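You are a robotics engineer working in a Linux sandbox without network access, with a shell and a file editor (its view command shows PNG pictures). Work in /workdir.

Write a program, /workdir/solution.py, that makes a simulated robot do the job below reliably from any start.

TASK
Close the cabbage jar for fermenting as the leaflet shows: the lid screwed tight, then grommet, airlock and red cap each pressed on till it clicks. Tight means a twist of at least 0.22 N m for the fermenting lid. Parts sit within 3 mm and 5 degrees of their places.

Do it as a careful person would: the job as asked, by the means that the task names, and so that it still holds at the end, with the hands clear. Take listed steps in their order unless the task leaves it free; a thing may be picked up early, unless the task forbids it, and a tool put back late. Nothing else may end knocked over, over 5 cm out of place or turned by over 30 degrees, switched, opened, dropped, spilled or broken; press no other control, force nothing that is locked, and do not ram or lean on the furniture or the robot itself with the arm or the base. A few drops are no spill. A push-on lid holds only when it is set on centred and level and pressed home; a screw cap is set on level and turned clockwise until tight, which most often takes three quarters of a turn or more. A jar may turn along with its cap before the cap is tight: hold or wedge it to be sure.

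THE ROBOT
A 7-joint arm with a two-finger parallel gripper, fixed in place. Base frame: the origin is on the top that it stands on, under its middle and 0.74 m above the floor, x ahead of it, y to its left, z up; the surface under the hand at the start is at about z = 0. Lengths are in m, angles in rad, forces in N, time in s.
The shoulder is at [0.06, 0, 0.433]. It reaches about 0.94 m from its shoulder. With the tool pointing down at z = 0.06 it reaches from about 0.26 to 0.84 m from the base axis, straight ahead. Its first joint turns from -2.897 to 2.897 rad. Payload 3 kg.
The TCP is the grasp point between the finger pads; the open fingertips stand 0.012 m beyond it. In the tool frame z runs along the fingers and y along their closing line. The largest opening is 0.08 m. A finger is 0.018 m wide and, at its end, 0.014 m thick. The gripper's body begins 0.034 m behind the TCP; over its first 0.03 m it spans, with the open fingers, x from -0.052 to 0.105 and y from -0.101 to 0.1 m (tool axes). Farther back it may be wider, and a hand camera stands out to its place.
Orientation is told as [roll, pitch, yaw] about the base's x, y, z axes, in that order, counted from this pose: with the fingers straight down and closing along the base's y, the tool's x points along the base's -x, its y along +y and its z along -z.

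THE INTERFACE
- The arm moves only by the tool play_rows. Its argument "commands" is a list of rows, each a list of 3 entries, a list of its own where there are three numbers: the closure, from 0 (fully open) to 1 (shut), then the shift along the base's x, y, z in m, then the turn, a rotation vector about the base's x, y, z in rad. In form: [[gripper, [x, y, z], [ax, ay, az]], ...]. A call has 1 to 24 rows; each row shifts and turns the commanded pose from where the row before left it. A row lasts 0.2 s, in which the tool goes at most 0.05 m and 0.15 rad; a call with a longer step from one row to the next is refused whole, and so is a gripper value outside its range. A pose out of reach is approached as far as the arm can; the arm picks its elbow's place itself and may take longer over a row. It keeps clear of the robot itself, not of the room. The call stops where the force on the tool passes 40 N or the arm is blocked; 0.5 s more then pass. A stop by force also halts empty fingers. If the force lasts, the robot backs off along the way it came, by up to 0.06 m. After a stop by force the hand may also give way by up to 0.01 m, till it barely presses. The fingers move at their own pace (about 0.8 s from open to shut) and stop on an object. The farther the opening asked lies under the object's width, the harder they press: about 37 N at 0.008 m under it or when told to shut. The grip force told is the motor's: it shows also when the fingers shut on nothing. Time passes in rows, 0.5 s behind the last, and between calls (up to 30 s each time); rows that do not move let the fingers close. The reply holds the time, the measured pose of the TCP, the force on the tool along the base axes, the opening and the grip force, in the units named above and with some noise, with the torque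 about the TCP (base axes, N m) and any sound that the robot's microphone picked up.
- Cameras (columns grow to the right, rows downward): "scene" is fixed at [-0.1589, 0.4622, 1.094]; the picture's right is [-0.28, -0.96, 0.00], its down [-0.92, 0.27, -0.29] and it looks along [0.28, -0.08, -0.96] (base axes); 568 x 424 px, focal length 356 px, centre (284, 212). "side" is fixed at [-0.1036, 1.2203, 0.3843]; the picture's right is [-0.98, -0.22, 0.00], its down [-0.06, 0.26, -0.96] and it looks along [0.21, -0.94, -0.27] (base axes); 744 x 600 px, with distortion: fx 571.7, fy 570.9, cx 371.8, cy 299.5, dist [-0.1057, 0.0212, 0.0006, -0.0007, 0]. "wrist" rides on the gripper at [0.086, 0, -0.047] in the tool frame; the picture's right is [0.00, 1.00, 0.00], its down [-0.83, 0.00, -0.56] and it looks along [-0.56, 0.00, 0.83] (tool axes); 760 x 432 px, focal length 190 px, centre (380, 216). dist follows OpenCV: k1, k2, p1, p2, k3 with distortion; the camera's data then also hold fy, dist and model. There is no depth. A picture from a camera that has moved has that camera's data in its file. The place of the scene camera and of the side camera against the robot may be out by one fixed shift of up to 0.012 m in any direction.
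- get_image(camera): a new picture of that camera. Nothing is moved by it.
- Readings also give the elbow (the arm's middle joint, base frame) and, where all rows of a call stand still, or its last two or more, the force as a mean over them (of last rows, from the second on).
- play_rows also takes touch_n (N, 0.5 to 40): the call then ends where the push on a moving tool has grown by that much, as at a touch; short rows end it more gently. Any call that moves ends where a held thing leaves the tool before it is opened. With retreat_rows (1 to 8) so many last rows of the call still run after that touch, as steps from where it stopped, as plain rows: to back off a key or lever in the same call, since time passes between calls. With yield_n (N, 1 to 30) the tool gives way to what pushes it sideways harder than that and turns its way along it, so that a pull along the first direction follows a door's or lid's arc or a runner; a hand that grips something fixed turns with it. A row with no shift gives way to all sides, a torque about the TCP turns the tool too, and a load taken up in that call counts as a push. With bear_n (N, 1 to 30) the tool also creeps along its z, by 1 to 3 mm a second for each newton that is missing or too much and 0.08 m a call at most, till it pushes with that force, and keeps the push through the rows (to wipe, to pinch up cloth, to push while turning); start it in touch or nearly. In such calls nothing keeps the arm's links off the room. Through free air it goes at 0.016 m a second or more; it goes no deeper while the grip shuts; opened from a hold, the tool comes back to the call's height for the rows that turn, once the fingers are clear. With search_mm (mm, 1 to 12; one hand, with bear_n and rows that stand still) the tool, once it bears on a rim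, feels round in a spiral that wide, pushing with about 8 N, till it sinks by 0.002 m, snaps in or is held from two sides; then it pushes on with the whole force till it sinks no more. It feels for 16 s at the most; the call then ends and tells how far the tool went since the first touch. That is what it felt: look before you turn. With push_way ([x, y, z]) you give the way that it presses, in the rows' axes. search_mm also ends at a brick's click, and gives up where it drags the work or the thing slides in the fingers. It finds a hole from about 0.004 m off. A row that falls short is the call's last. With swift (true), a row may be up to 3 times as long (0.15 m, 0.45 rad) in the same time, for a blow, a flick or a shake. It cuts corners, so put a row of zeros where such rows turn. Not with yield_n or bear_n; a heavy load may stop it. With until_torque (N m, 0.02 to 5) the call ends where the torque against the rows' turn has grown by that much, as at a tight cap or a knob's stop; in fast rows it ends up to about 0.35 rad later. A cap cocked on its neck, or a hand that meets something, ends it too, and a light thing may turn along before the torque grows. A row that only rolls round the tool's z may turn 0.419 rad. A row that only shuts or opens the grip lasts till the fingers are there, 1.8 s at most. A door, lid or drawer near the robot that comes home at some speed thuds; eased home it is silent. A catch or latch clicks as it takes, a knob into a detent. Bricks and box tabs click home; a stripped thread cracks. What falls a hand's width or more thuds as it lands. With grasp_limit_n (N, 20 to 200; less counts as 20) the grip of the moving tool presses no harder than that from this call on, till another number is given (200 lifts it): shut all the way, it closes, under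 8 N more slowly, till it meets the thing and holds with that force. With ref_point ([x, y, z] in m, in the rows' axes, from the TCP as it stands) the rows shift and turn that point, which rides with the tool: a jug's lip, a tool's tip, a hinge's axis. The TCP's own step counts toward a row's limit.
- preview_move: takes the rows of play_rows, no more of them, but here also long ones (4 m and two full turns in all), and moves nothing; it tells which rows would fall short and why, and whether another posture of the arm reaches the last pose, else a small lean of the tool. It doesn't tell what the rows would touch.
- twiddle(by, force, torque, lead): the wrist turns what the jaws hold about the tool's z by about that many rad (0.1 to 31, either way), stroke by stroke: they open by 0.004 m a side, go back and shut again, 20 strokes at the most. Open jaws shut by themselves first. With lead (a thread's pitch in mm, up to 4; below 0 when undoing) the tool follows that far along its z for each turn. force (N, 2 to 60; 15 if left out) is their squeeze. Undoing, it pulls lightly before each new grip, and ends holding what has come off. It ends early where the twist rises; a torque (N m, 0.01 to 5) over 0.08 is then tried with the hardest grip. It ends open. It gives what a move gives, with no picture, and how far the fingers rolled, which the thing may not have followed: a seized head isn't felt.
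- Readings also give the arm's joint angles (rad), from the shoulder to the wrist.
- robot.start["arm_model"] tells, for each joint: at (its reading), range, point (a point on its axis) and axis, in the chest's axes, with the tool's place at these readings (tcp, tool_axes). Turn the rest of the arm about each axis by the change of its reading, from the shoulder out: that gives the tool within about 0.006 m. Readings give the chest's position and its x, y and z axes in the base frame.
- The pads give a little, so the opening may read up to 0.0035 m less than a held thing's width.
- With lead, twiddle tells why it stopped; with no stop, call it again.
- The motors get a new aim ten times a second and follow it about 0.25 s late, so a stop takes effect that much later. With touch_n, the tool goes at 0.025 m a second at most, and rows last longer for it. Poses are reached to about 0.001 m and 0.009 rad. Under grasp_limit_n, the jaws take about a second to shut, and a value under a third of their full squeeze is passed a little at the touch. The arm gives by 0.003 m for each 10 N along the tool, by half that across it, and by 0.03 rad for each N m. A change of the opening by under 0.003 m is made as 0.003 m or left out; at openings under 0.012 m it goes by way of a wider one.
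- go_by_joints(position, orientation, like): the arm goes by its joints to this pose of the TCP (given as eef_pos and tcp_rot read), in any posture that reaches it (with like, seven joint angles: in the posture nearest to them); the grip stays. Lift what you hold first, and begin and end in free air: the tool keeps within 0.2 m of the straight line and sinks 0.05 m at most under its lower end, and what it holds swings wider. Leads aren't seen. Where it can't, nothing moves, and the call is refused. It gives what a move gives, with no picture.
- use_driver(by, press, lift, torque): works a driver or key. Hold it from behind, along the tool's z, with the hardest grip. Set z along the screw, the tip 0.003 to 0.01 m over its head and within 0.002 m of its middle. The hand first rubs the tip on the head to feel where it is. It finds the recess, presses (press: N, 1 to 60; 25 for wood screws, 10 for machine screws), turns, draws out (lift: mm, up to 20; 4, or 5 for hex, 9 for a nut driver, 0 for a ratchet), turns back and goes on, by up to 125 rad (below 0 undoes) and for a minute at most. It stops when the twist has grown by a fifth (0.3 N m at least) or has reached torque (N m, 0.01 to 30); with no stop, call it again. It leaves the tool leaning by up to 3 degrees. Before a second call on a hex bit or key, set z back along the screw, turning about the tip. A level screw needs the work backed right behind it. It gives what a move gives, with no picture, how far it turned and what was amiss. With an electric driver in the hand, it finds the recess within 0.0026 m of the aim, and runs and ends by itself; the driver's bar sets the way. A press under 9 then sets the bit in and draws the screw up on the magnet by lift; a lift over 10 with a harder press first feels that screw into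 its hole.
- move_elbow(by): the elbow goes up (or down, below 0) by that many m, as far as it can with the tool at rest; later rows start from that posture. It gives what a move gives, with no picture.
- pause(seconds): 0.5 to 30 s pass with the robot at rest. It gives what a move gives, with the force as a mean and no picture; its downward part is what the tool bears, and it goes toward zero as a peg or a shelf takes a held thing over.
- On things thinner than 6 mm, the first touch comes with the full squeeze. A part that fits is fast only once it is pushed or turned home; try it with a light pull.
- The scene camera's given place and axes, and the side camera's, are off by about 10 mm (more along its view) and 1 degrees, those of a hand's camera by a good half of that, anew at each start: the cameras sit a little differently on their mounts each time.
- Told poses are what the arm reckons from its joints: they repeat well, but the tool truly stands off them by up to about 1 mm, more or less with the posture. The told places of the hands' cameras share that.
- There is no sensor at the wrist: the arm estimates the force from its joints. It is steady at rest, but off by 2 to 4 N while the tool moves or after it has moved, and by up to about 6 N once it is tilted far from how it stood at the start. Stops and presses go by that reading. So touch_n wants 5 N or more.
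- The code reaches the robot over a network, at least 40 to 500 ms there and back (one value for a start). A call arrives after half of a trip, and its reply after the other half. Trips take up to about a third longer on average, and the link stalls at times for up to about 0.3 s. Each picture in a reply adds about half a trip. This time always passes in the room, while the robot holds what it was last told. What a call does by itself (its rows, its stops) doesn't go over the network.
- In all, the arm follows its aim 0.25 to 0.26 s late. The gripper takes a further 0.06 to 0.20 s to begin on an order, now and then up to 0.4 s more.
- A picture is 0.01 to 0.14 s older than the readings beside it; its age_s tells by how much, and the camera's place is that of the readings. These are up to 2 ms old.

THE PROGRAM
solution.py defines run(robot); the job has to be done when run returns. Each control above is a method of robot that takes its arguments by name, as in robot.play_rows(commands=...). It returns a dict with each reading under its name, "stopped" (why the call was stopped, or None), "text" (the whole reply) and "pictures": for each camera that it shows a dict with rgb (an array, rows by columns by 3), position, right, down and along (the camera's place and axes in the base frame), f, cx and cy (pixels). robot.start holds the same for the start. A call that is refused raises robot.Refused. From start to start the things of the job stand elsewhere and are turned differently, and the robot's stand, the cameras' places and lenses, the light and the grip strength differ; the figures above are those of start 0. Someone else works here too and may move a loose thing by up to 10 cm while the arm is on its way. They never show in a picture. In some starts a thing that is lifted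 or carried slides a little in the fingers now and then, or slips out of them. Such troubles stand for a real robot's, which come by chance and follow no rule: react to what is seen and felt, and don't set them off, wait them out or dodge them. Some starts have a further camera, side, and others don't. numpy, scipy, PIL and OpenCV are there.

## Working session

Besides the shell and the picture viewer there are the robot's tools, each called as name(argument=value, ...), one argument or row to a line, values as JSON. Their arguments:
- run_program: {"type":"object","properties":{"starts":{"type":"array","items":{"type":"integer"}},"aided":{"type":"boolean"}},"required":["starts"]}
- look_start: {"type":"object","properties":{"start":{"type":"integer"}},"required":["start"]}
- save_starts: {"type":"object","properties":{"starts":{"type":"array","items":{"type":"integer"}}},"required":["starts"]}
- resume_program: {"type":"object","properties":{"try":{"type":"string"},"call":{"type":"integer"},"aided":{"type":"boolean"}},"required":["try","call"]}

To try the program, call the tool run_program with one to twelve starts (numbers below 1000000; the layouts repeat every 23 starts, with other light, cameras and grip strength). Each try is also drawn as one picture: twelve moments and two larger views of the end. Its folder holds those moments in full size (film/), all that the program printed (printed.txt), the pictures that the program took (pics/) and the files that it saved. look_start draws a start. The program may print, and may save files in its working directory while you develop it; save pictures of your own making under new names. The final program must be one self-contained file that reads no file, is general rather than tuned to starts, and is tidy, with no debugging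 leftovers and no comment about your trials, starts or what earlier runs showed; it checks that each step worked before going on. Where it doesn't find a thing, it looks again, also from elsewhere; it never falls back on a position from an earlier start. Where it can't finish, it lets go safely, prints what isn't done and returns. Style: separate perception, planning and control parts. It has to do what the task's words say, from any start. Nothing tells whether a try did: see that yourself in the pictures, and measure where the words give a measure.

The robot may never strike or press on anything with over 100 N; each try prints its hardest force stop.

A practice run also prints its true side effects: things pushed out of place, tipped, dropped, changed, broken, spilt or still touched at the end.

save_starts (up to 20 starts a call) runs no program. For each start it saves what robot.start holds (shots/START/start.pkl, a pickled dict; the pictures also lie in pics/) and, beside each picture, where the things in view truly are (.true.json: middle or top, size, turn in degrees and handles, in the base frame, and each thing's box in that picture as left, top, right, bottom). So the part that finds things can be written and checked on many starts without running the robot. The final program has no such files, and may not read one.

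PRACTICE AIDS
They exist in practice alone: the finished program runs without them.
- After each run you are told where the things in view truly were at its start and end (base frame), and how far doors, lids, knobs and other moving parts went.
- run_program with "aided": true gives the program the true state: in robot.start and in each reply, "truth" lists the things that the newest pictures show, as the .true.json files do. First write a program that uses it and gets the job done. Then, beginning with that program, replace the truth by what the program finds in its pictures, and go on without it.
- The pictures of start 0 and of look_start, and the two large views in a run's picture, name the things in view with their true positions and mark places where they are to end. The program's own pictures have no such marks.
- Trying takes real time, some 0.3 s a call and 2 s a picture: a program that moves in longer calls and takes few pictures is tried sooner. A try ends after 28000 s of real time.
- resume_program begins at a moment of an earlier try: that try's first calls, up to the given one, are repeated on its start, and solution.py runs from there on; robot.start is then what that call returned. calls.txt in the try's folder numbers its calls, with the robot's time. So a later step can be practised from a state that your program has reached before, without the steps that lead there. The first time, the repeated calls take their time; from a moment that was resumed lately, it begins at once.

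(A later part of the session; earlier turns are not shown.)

run_program(
  starts=[365,366,367,368,369,370,371,372,373,374,375,376],
)

```text
start 365: the program ran to its end; ended at 1016 s after 553 calls; force stops 0; side effects: none; picture: runs/120_start365/film.png
truly, at the start (base frame, m): cabbage jar middle [0.384, 0.086, 0.075], turned -84.0 degrees; cabbage follower middle [0.232, 0.268, 0.023], turned -147.0 degrees; stoneware weight middle [0.238, 0.512, 0.014], turned -165.0 degrees; jar gasket middle [0.444, 0.363, 0.018], turned -51.0 degrees; airlock bell middle [0.249, -0.266, 0.018], turned -43.0 degrees; fermenting lid middle [0.402, -0.11, 0.019], turned -124.0 degrees; lid grommet middle [0.36, -0.256, 0.009], turned -103.0 degrees; airlock body middle [0.244, 0.103, 0.018], turned -162.0 degrees; airlock cap middle [0.395, -0.325, 0.006], turned 140.0 degrees; sauerkraut leaflet middle [0.621, -0.236, 0.133], turned -88.0 degrees
truly, at the end (base frame, m): cabbage jar middle [0.383, 0.086, 0.075], turned -86.0 degrees; cabbage follower middle [0.383, 0.086, 0.115], turned 161.0 degrees; stoneware weight middle [0.382, 0.086, 0.111], turned 133.0 degrees; jar gasket middle [0.382, 0.086, 0.132], turned -104.0 degrees; airlock bell middle [0.383, 0.087, 0.208], turned 29.0 degrees; fermenting lid middle [0.383, 0.086, 0.153], turned 84.0 degrees; lid grommet middle [0.383, 0.086, 0.171], turned -48.0 degrees; airlock body middle [0.383, 0.086, 0.201], turned -173.0 degrees; airlock cap middle [0.383, 0.086, 0.239], turned -159.0 degrees; airlock block middle [0.26, -0.11, 0.012], turned -90.0 degrees
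airlock: it is not in the hand
The jar is closed.

start 366: the program ran to its end; ended at 743 s after 490 calls; force stops 0; side effects: none; picture: runs/120_start366/film.png
truly, at the start (base frame, m): cabbage jar middle [0.12, 0.424, 0.075], turned 45.0 degrees; cabbage follower middle [0.339, 0.545, 0.023], turned 152.0 degrees; stoneware weight middle [0.106, 0.779, 0.014], turned -63.0 degrees; jar gasket middle [0.338, 0.778, 0.018], turned -74.0 degrees; airlock bell middle [0.369, 0.012, 0.018], turned -138.0 degrees; fermenting lid middle [0.37, 0.26, 0.019], turned -90.0 degrees; lid grommet middle [0.268, 0.109, 0.009], turned -78.0 degrees; airlock body middle [0.278, 0.399, 0.018], turned 73.0 degrees; airlock cap middle [0.343, 0.128, 0.006], turned 89.0 degrees; airlock block middle [0.21, 0.24, 0.012], turned -90.0 degrees
truly, at the end (base frame, m): cabbage jar middle [0.12, 0.424, 0.075], turned 44.0 degrees; cabbage follower middle [0.12, 0.423, 0.115], turned -94.0 degrees; stoneware weight middle [0.121, 0.424, 0.111], turned 107.0 degrees; jar gasket middle [0.12, 0.423, 0.132], turned 58.0 degrees; airlock bell middle [0.12, 0.424, 0.208], turned -58.0 degrees; fermenting lid middle [0.12, 0.424, 0.153], turned 139.0 degrees; lid grommet middle [0.12, 0.424, 0.171], turned -33.0 degrees; airlock body middle [0.12, 0.424, 0.201], turned 78.0 degrees; airlock cap middle [0.12, 0.424, 0.239], turned -21.0 degrees; airlock block middle [0.21, 0.24, 0.012], turned -90.0 degrees
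follower: it is not where it was
The jar is closed.

start 367: the program ran to its end; ended at 764 s after 498 calls; force stops 0; side effects: none; picture: runs/120_start367/film.png
truly, at the start (base frame, m): cabbage jar middle [0.318, 0.411, 0.075], turned 141.0 degrees; cabbage follower middle [0.17, 0.616, 0.023], turned 3.0 degrees; stoneware weight middle [0.125, 0.786, 0.014], turned 39.0 degrees; jar gasket middle [0.331, 0.691, 0.018], turned -93.0 degrees; airlock bell middle [0.184, 0.395, 0.018], turned 24.0 degrees; fermenting lid middle [0.289, 0.176, 0.019], turned -6.0 degrees; lid grommet middle [0.289, -0.029, 0.009], turned -55.0 degrees; airlock body middle [0.08, 0.394, 0.018], turned -138.0 degrees; airlock cap middle [0.313, 0.042, 0.006], turned 154.0 degrees; sauerkraut leaflet middle [0.563, 0.142, 0.133], turned -90.0 degrees
truly, at the end (base frame, m): cabbage jar middle [0.318, 0.411, 0.075], turned 139.0 degrees; cabbage follower middle [0.318, 0.411, 0.115], turned -149.0 degrees; stoneware weight middle [0.319, 0.411, 0.111], turned -16.0 degrees; jar gasket middle [0.318, 0.41, 0.132], turned 65.0 degrees; airlock bell middle [0.318, 0.411, 0.208], turned -136.0 degrees; fermenting lid middle [0.318, 0.411, 0.153], turned -168.0 degrees; lid grommet middle [0.318, 0.411, 0.171], turned 15.0 degrees; airlock body middle [0.318, 0.411, 0.201], turned 39.0 degrees; airlock cap middle [0.318, 0.411, 0.239], turned -155.0 degrees; airlock block middle [0.16, 0.19, 0.012], turned -90.0 degrees
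weight: it is not in the hand
The jar is closed.

start 368: the program ran to its end; ended at 1002 s after 529 calls; force stops 0; side effects: none; picture: runs/120_start368/film.png
truly, at the start (base frame, m): cabbage jar middle [0.301, 0.401, 0.075], turned 179.0 degrees; cabbage follower middle [0.205, 0.611, 0.023], turned 84.0 degrees; stoneware weight middle [-0.009, 0.607, 0.014], turned -89.0 degrees; jar gasket middle [0.4, 0.6, 0.018], turned -111.0 degrees; airlock bell middle [0.295, -0.019, 0.018], turned 96.0 degrees; fermenting lid middle [0.376, 0.231, 0.019], turned -98.0 degrees; lid grommet middle [0.155, 0.397, 0.009], turned -143.0 degrees; airlock body middle [0.192, -0.027, 0.018], turned 5.0 degrees; airlock cap middle [0.155, 0.293, 0.006], turned -43.0 degrees
truly, at the end (base frame, m): cabbage jar middle [0.3, 0.401, 0.075], turned 177.0 degrees; cabbage follower middle [0.301, 0.402, 0.115], turned -18.0 degrees; stoneware weight middle [0.301, 0.401, 0.111], turned 149.0 degrees; jar gasket middle [0.3, 0.402, 0.132], turned -122.0 degrees; airlock bell middle [0.3, 0.401, 0.208], turned 156.0 degrees; fermenting lid middle [0.3, 0.401, 0.153], turned 153.0 degrees; lid grommet middle [0.3, 0.401, 0.171], turned -71.0 degrees; airlock body middle [0.3, 0.401, 0.201], turned 46.0 degrees; airlock cap middle [0.3, 0.401, 0.237], turned -63.0 degrees; airlock block middle [0.21, 0.14, 0.012], turned -90.0 degrees
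The jar is closed.

start 369: the program ran to its end; ended at 768 s after 497 calls; force stops 0; side effects: none; picture: runs/120_start369/film.png
truly, at the start (base frame, m): cabbage jar middle [0.384, 0.254, 0.075], turned 30.0 degrees; cabbage follower middle [0.68, 0.282, 0.023], turned -153.0 degrees; stoneware weight middle [0.711, 0.521, 0.014], turned -83.0 degrees; jar gasket middle [0.768, 0.095, 0.018], turned -128.0 degrees; airlock bell middle [0.329, -0.219, 0.018], turned -61.0 degrees; fermenting lid middle [0.497, -0.05, 0.019], turned -173.0 degrees; lid grommet middle [0.3, -0.158, 0.009], turned 38.0 degrees; airlock body middle [0.575, 0.158, 0.018], turned -15.0 degrees; airlock cap middle [0.427, -0.173, 0.006], turned -139.0 degrees; airlock block middle [0.318, 0.021, 0.012], turned -135.0 degrees
truly, at the end (base frame, m): cabbage jar middle [0.382, 0.253, 0.075], turned 26.0 degrees; cabbage follower middle [0.383, 0.253, 0.115], turned 83.0 degrees; stoneware weight middle [0.383, 0.253, 0.111], turned 171.0 degrees; jar gasket middle [0.382, 0.253, 0.132], turned 20.0 degrees; airlock bell middle [0.382, 0.253, 0.208], turned -121.0 degrees; fermenting lid middle [0.382, 0.253, 0.153], turned 3.0 degrees; lid grommet middle [0.382, 0.253, 0.171], turned 108.0 degrees; airlock body middle [0.382, 0.253, 0.201], turned 40.0 degrees; airlock cap middle [0.383, 0.254, 0.239], turned -149.0 degrees; airlock block middle [0.318, 0.021, 0.012], turned -135.0 degrees
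The jar is closed.

start 370: the program ran to its end; ended at 779 s after 526 calls; force stops 0; side effects: none; picture: runs/120_start370/film.png
truly, at the start (base frame, m): cabbage jar middle [0.416, -0.09, 0.075], turned 156.0 degrees; cabbage follower middle [0.578, 0.126, 0.023], turned 92.0 degrees; stoneware weight middle [0.196, 0.075, 0.014], turned -142.0 degrees; jar gasket middle [0.34, 0.185, 0.018], turned -61.0 degrees; airlock bell middle [0.699, -0.471, 0.018], turned 60.0 degrees; fermenting lid middle [0.714, -0.143, 0.019], turned -30.0 degrees; lid grommet middle [0.67, -0.371, 0.009], turned 143.0 degrees; airlock body middle [0.829, -0.305, 0.018], turned -45.0 degrees; airlock cap middle [0.621, -0.052, 0.006], turned -153.0 degrees
truly, at the end (base frame, m): cabbage jar middle [0.415, -0.089, 0.075], turned 155.0 degrees; cabbage follower middle [0.415, -0.089, 0.115], turned 131.0 degrees; stoneware weight middle [0.415, -0.089, 0.111], turned -4.0 degrees; jar gasket middle [0.414, -0.089, 0.132], turned -113.0 degrees; airlock bell middle [0.415, -0.089, 0.208], turned -88.0 degrees; fermenting lid middle [0.415, -0.089, 0.153], turned 108.0 degrees; lid grommet middle [0.415, -0.089, 0.171], turned 140.0 degrees; airlock body middle [0.415, -0.089, 0.201], turned 7.0 degrees; airlock cap middle [0.415, -0.089, 0.239], turned 166.0 degrees
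The jar is closed.

start 371: the program ran to its end; ended at 932 s after 556 calls; force stops 0; side effects: none; picture: runs/120_start371/film.png
truly, at the start (base frame, m): cabbage jar middle [0.681, 0.118, 0.075], turned -72.0 degrees; cabbage follower middle [0.537, 0.405, 0.023], turned 116.0 degrees; stoneware weight middle [0.715, 0.531, 0.014], turned 38.0 degrees; jar gasket middle [0.774, 0.381, 0.018], turned -140.0 degrees; airlock bell middle [0.459, 0.191, 0.018], turned -114.0 degrees; fermenting lid middle [0.49, 0.021, 0.019], turned -134.0 degrees; lid grommet middle [0.446, 0.319, 0.009], turned -89.0 degrees; airlock body middle [0.195, 0.122, 0.018], turned -79.0 degrees; airlock cap middle [0.358, -0.115, 0.006], turned 122.0 degrees; airlock block middle [0.318, 0.092, 0.012], turned -135.0 degrees
truly, at the end (base frame, m): cabbage jar middle [0.682, 0.117, 0.075], turned -73.0 degrees; cabbage follower middle [0.682, 0.117, 0.115], turned -75.0 degrees; stoneware weight middle [0.682, 0.117, 0.111], turned -103.0 degrees; jar gasket middle [0.683, 0.116, 0.132], turned 0.0 degrees; airlock bell middle [0.682, 0.117, 0.208], turned 146.0 degrees; fermenting lid middle [0.682, 0.117, 0.153], turned -146.0 degrees; lid grommet middle [0.682, 0.117, 0.171], turned -96.0 degrees; airlock body middle [0.682, 0.117, 0.201], turned 21.0 degrees; airlock cap middle [0.682, 0.117, 0.237], turned -168.0 degrees; airlock block middle [0.318, 0.092, 0.012], turned -135.0 degrees
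The jar is closed.

start 372: the program ran to its end; ended at 857 s after 541 calls; force stops 0; side effects: none; picture: runs/120_start372/film.png
truly, at the start (base frame, m): cabbage jar middle [0.424, 0.144, 0.075], turned 98.0 degrees; cabbage follower middle [0.197, 0.18, 0.023], turned -114.0 degrees; stoneware weight middle [0.251, 0.387, 0.014], turned -7.0 degrees; jar gasket middle [0.473, 0.382, 0.018], turned -70.0 degrees; airlock bell middle [0.223, -0.32, 0.018], turned 30.0 degrees; fermenting lid middle [0.407, -0.058, 0.019], turned 52.0 degrees; lid grommet middle [0.368, -0.192, 0.009], turned -51.0 degrees; airlock body middle [0.21, 0.044, 0.018], turned -62.0 degrees; airlock cap middle [0.286, -0.247, 0.006], turned 24.0 degrees; gasket rest middle [0.473, 0.382, 0.008], turned -70.0 degrees; sauerkraut leaflet middle [0.644, -0.053, 0.133], turned -89.0 degrees; enamel mug middle [0.69, 0.54, 0.04], turned -50.0 degrees
truly, at the end (base frame, m): cabbage jar middle [0.423, 0.144, 0.075], turned 95.0 degrees; cabbage follower middle [0.423, 0.144, 0.115], turned 78.0 degrees; stoneware weight middle [0.423, 0.144, 0.111], turned -131.0 degrees; jar gasket middle [0.423, 0.144, 0.132], turned -93.0 degrees; airlock bell middle [0.423, 0.144, 0.208], turned 160.0 degrees; fermenting lid middle [0.423, 0.144, 0.153], turned -132.0 degrees; lid grommet middle [0.423, 0.144, 0.171], turned -54.0 degrees; airlock body middle [0.423, 0.144, 0.201], turned 41.0 degrees; airlock cap middle [0.423, 0.144, 0.239], turned 122.0 degrees; sauerkraut leaflet middle [0.644, -0.053, 0.133], turned -89.0 degrees
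The jar is closed.

start 373: the program ran to its end; ended at 900 s after 535 calls; force stops 0; side effects: none; picture: runs/120_start373/film.png
truly, at the start (base frame, m): cabbage jar middle [0.62, 0.17, 0.075], turned -168.0 degrees; cabbage follower middle [0.471, 0.341, 0.023], turned -49.0 degrees; stoneware weight middle [0.665, 0.456, 0.014], turned -7.0 degrees; jar gasket middle [0.795, 0.324, 0.018], turned -152.0 degrees; airlock bell middle [0.391, 0.084, 0.018], turned 77.0 degrees; fermenting lid middle [0.502, 0.015, 0.019], turned -132.0 degrees; lid grommet middle [0.342, -0.048, 0.009], turned 130.0 degrees; airlock body middle [0.218, 0.046, 0.018], turned -24.0 degrees; airlock cap middle [0.424, -0.163, 0.006], turned -123.0 degrees; sauerkraut leaflet middle [0.572, -0.256, 0.133], turned -145.0 degrees; airlock block middle [0.277, 0.163, 0.012], turned -120.0 degrees
truly, at the end (base frame, m): cabbage jar middle [0.62, 0.17, 0.075], turned -169.0 degrees; cabbage follower middle [0.62, 0.17, 0.115], turned -30.0 degrees; stoneware weight middle [0.62, 0.17, 0.111], turned 73.0 degrees; jar gasket middle [0.62, 0.169, 0.132], turned -10.0 degrees; airlock bell middle [0.62, 0.169, 0.208], turned -22.0 degrees; fermenting lid middle [0.62, 0.17, 0.153], turned 28.0 degrees; lid grommet middle [0.62, 0.17, 0.171], turned 163.0 degrees; airlock body middle [0.62, 0.17, 0.201], turned -56.0 degrees; airlock cap middle [0.62, 0.17, 0.239], turned -103.0 degrees; airlock block middle [0.277, 0.163, 0.012], turned -120.0 degrees
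gasket: the jar is not where it was
The jar is closed.

start 374: the program ran to its end; ended at 1029 s after 658 calls; force stops 0; side effects: none; picture: runs/120_start374/film.png
truly, at the start (base frame, m): cabbage jar middle [0.43, 0.543, 0.075], turned 108.0 degrees; cabbage follower middle [0.166, 0.58, 0.023], turned 160.0 degrees; stoneware weight middle [0.192, 0.804, 0.014], turned -120.0 degrees; jar gasket middle [0.369, 0.743, 0.018], turned -90.0 degrees; airlock bell middle [0.26, 0.136, 0.018], turned -154.0 degrees; fermenting lid middle [0.392, 0.268, 0.019], turned 101.0 degrees; lid grommet middle [0.276, 0.564, 0.009], turned -154.0 degrees; airlock body middle [0.206, 0.411, 0.018], turned 28.0 degrees; airlock cap middle [0.45, 0.084, 0.006], turned -38.0 degrees; airlock block middle [0.26, 0.29, 0.012], turned -90.0 degrees; sauerkraut leaflet middle [0.614, 0.205, 0.133], turned -93.0 degrees
truly, at the end (base frame, m): cabbage jar middle [0.43, 0.543, 0.075], turned 107.0 degrees; cabbage follower middle [0.43, 0.543, 0.115], turned -11.0 degrees; stoneware weight middle [0.431, 0.543, 0.111], turned 35.0 degrees; jar gasket middle [0.431, 0.543, 0.132], turned 40.0 degrees; airlock bell middle [0.43, 0.543, 0.208], turned -124.0 degrees; fermenting lid middle [0.43, 0.543, 0.153], turned 173.0 degrees; lid grommet middle [0.43, 0.543, 0.171], turned 10.0 degrees; airlock body middle [0.43, 0.543, 0.201], turned 145.0 degrees; airlock cap middle [0.43, 0.543, 0.237], turned 72.0 degrees; airlock block middle [0.26, 0.29, 0.012], turned -90.0 degrees
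weight: it is not in the hand
lid: it has slipped out of the fingers
The jar is closed.

start 375: the program ran to its end; ended at 824 s after 554 calls; force stops 0; side effects: none; picture: runs/120_start375/film.png
truly, at the start (base frame, m): cabbage jar middle [0.425, 0.15, 0.075], turned -111.0 degrees; cabbage follower middle [0.224, 0.053, 0.023], turned 171.0 degrees; stoneware weight middle [0.029, 0.403, 0.014], turned -121.0 degrees; jar gasket middle [0.3, 0.406, 0.018], turned -29.0 degrees; airlock bell middle [0.442, -0.204, 0.018], turned -126.0 degrees; fermenting lid middle [0.575, 0.022, 0.019], turned -35.0 degrees; lid grommet middle [0.356, -0.083, 0.009], turned 0.0 degrees; airlock body middle [0.709, -0.207, 0.018], turned 122.0 degrees; airlock cap middle [0.665, -0.086, 0.006], turned -140.0 degrees; gasket rest middle [0.3, 0.406, 0.008], turned -29.0 degrees; enamel mug middle [0.318, 0.658, 0.04], turned -5.0 degrees
truly, at the end (base frame, m): cabbage jar middle [0.425, 0.15, 0.075], turned -113.0 degrees; cabbage follower middle [0.425, 0.15, 0.115], turned -128.0 degrees; stoneware weight middle [0.426, 0.151, 0.111], turned -27.0 degrees; jar gasket middle [0.426, 0.15, 0.132], turned -70.0 degrees; airlock bell middle [0.425, 0.149, 0.208], turned -117.0 degrees; fermenting lid middle [0.425, 0.15, 0.153], turned 148.0 degrees; lid grommet middle [0.425, 0.15, 0.171], turned -165.0 degrees; airlock body middle [0.425, 0.15, 0.201], turned 40.0 degrees; airlock cap middle [0.425, 0.15, 0.239], turned 79.0 degrees; airlock block middle [0.474, -0.106, 0.012], turned -45.0 degrees
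follower: it has slipped out of the fingers
The jar is closed.

start 376: the program ran to its end; ended at 792 s after 504 calls; force stops 0; side effects: none; picture: runs/120_start376/film.png
truly, at the start (base frame, m): cabbage jar middle [0.312, 0.211, 0.075], turned -96.0 degrees; cabbage follower middle [0.111, 0.304, 0.023], turned -75.0 degrees; stoneware weight middle [0.266, 0.59, 0.014], turned -105.0 degrees; jar gasket middle [0.424, 0.464, 0.018], turned -84.0 degrees; airlock bell middle [0.281, -0.156, 0.018], turned 53.0 degrees; fermenting lid middle [0.377, 0.035, 0.019], turned -95.0 degrees; lid grommet middle [0.22, -0.211, 0.009], turned -138.0 degrees; airlock body middle [0.452, 0.205, 0.018], turned -119.0 degrees; airlock cap middle [0.434, -0.127, 0.006], turned -17.0 degrees; gasket rest middle [0.424, 0.464, 0.008], turned -84.0 degrees
truly, at the end (base frame, m): cabbage jar middle [0.312, 0.21, 0.075], turned -99.0 degrees; cabbage follower middle [0.313, 0.21, 0.115], turned -110.0 degrees; stoneware weight middle [0.312, 0.211, 0.111], turned -138.0 degrees; jar gasket middle [0.312, 0.21, 0.132], turned 159.0 degrees; airlock bell middle [0.313, 0.211, 0.208], turned 133.0 degrees; fermenting lid middle [0.312, 0.21, 0.153], turned 118.0 degrees; lid grommet middle [0.312, 0.21, 0.171], turned -50.0 degrees; airlock body middle [0.312, 0.21, 0.201], turned 29.0 degrees; airlock cap middle [0.312, 0.211, 0.239], turned 43.0 degrees; airlock block middle [0.26, -0.01, 0.012], turned -90.0 degrees
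follower: it has slipped out of the fingers
The jar is closed.
```

View /workdir/runs/120_start376/film.png

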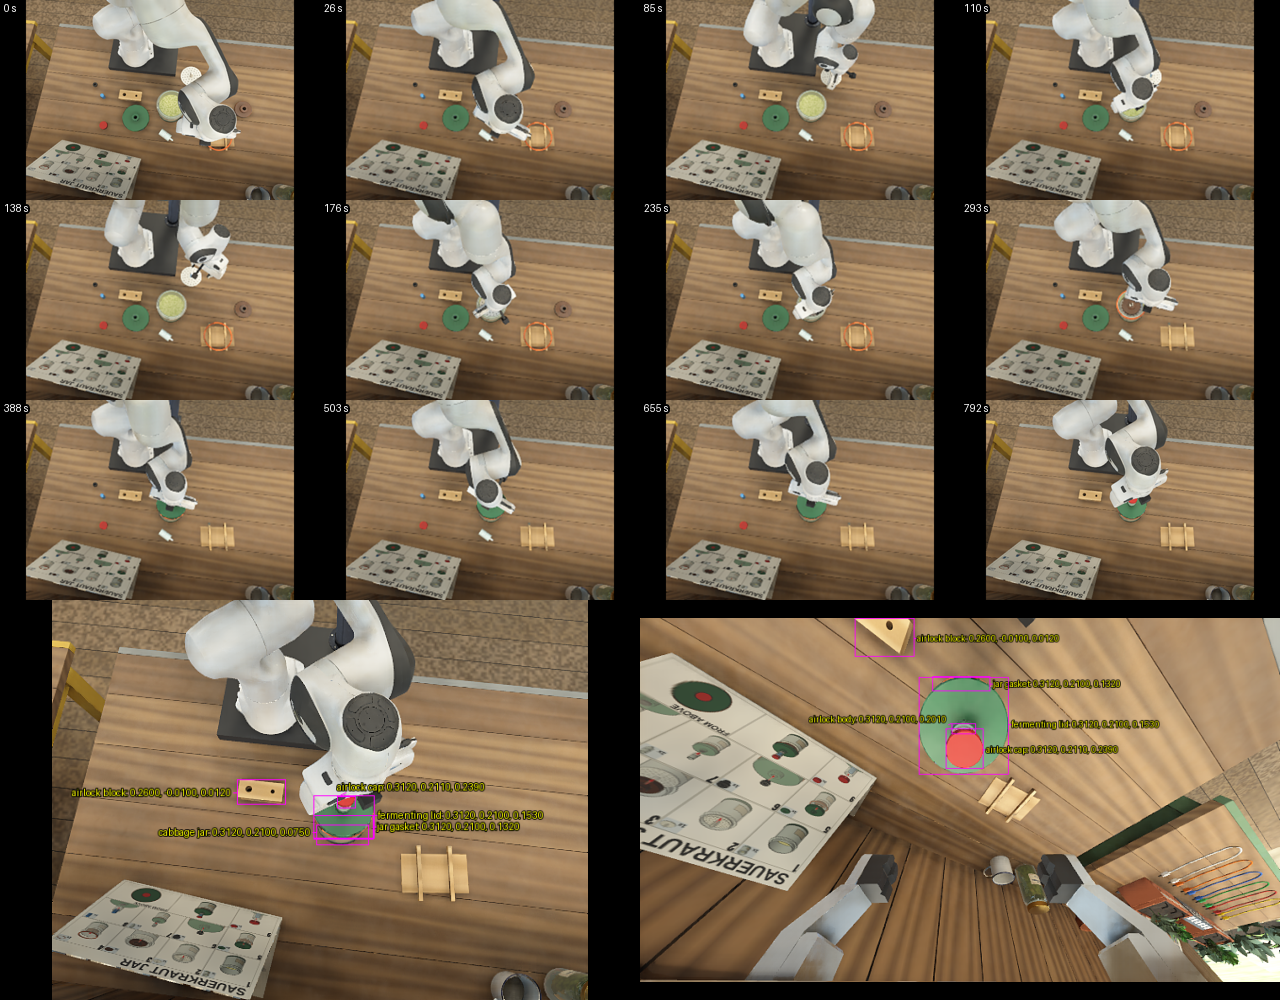

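```bash
cd /workdir; cmp solution.py dev/final_d.py && cmp solution.py runs/120_start376/solution.py && echo "same file as tried"; python3 -m py_compile solution.py && echo compiles; grep -nE "open\(|pickle|json|truth|imwrite|\.save\(|TODO|debug" solution.py; grep -nE "^(import|from) " solution.py; grep -n "print(" solution.py; sed -n 1,22p solution.py; echo; for r in 116 117 120; do cat runs/${r}_start*/printed.txt; done | sed 's/^[a-z]*: //' | sort | uniq -c | sort -rn
```

```text
same file as tried
compiles
13:from contextlib import suppress
14:from dataclasses import dataclass, field, replace
15:from functools import cached_property
16:from itertools import pairwise, product
18:import cv2
19:import numpy as np
20:from scipy.spatial.transform import Rotation
1713:                print(f"{name}: {setback}")
2025:        print("bell: it may still hang a little to one side")
2134:        print("The jar is closed.")
2136:        print(f"Stopped: {trouble}. Not done: {', '.join(name for name in ORDER if name not in job.done)}.")
"""Closes the cabbage jar as its leaflet shows.

Order of assembly: follower, weight, gasket, lid, grommet, airlock, bell, red cap.

Geometry     poses, and the shapes of the things.
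Perception   finds things in the hand camera's pictures: roughly by their tint, then exactly by their edges.
Planning     chooses holds, postures and paths that keep clear of everything.
Control      moves the arm, grips, presses and twists.
The job      takes each part to the jar, checks it by sight, touch and sound, and retries what went wrong.

Poses are 4 x 4 matrices in the base frame; lengths are in metres.
"""
from contextlib import suppress
from dataclasses import dataclass, field, replace
from functools import cached_property
from itertools import pairwise, product

import cv2
import numpy as np
from scipy.spatial.transform import Rotation

# =============================================================================

     35 The jar is closed.
     11 it has slipped out of the fingers
      8 it is not in the hand
      7 the arm finds no way there
      4 it is not where it was
      2 the jar is not where it was
      1 it stands too high
      1 it does not sit right
      1 Stopped: the weight did not get to its place. Not done: weight, gasket, lid, grommet, airlock, bell, cap.
```

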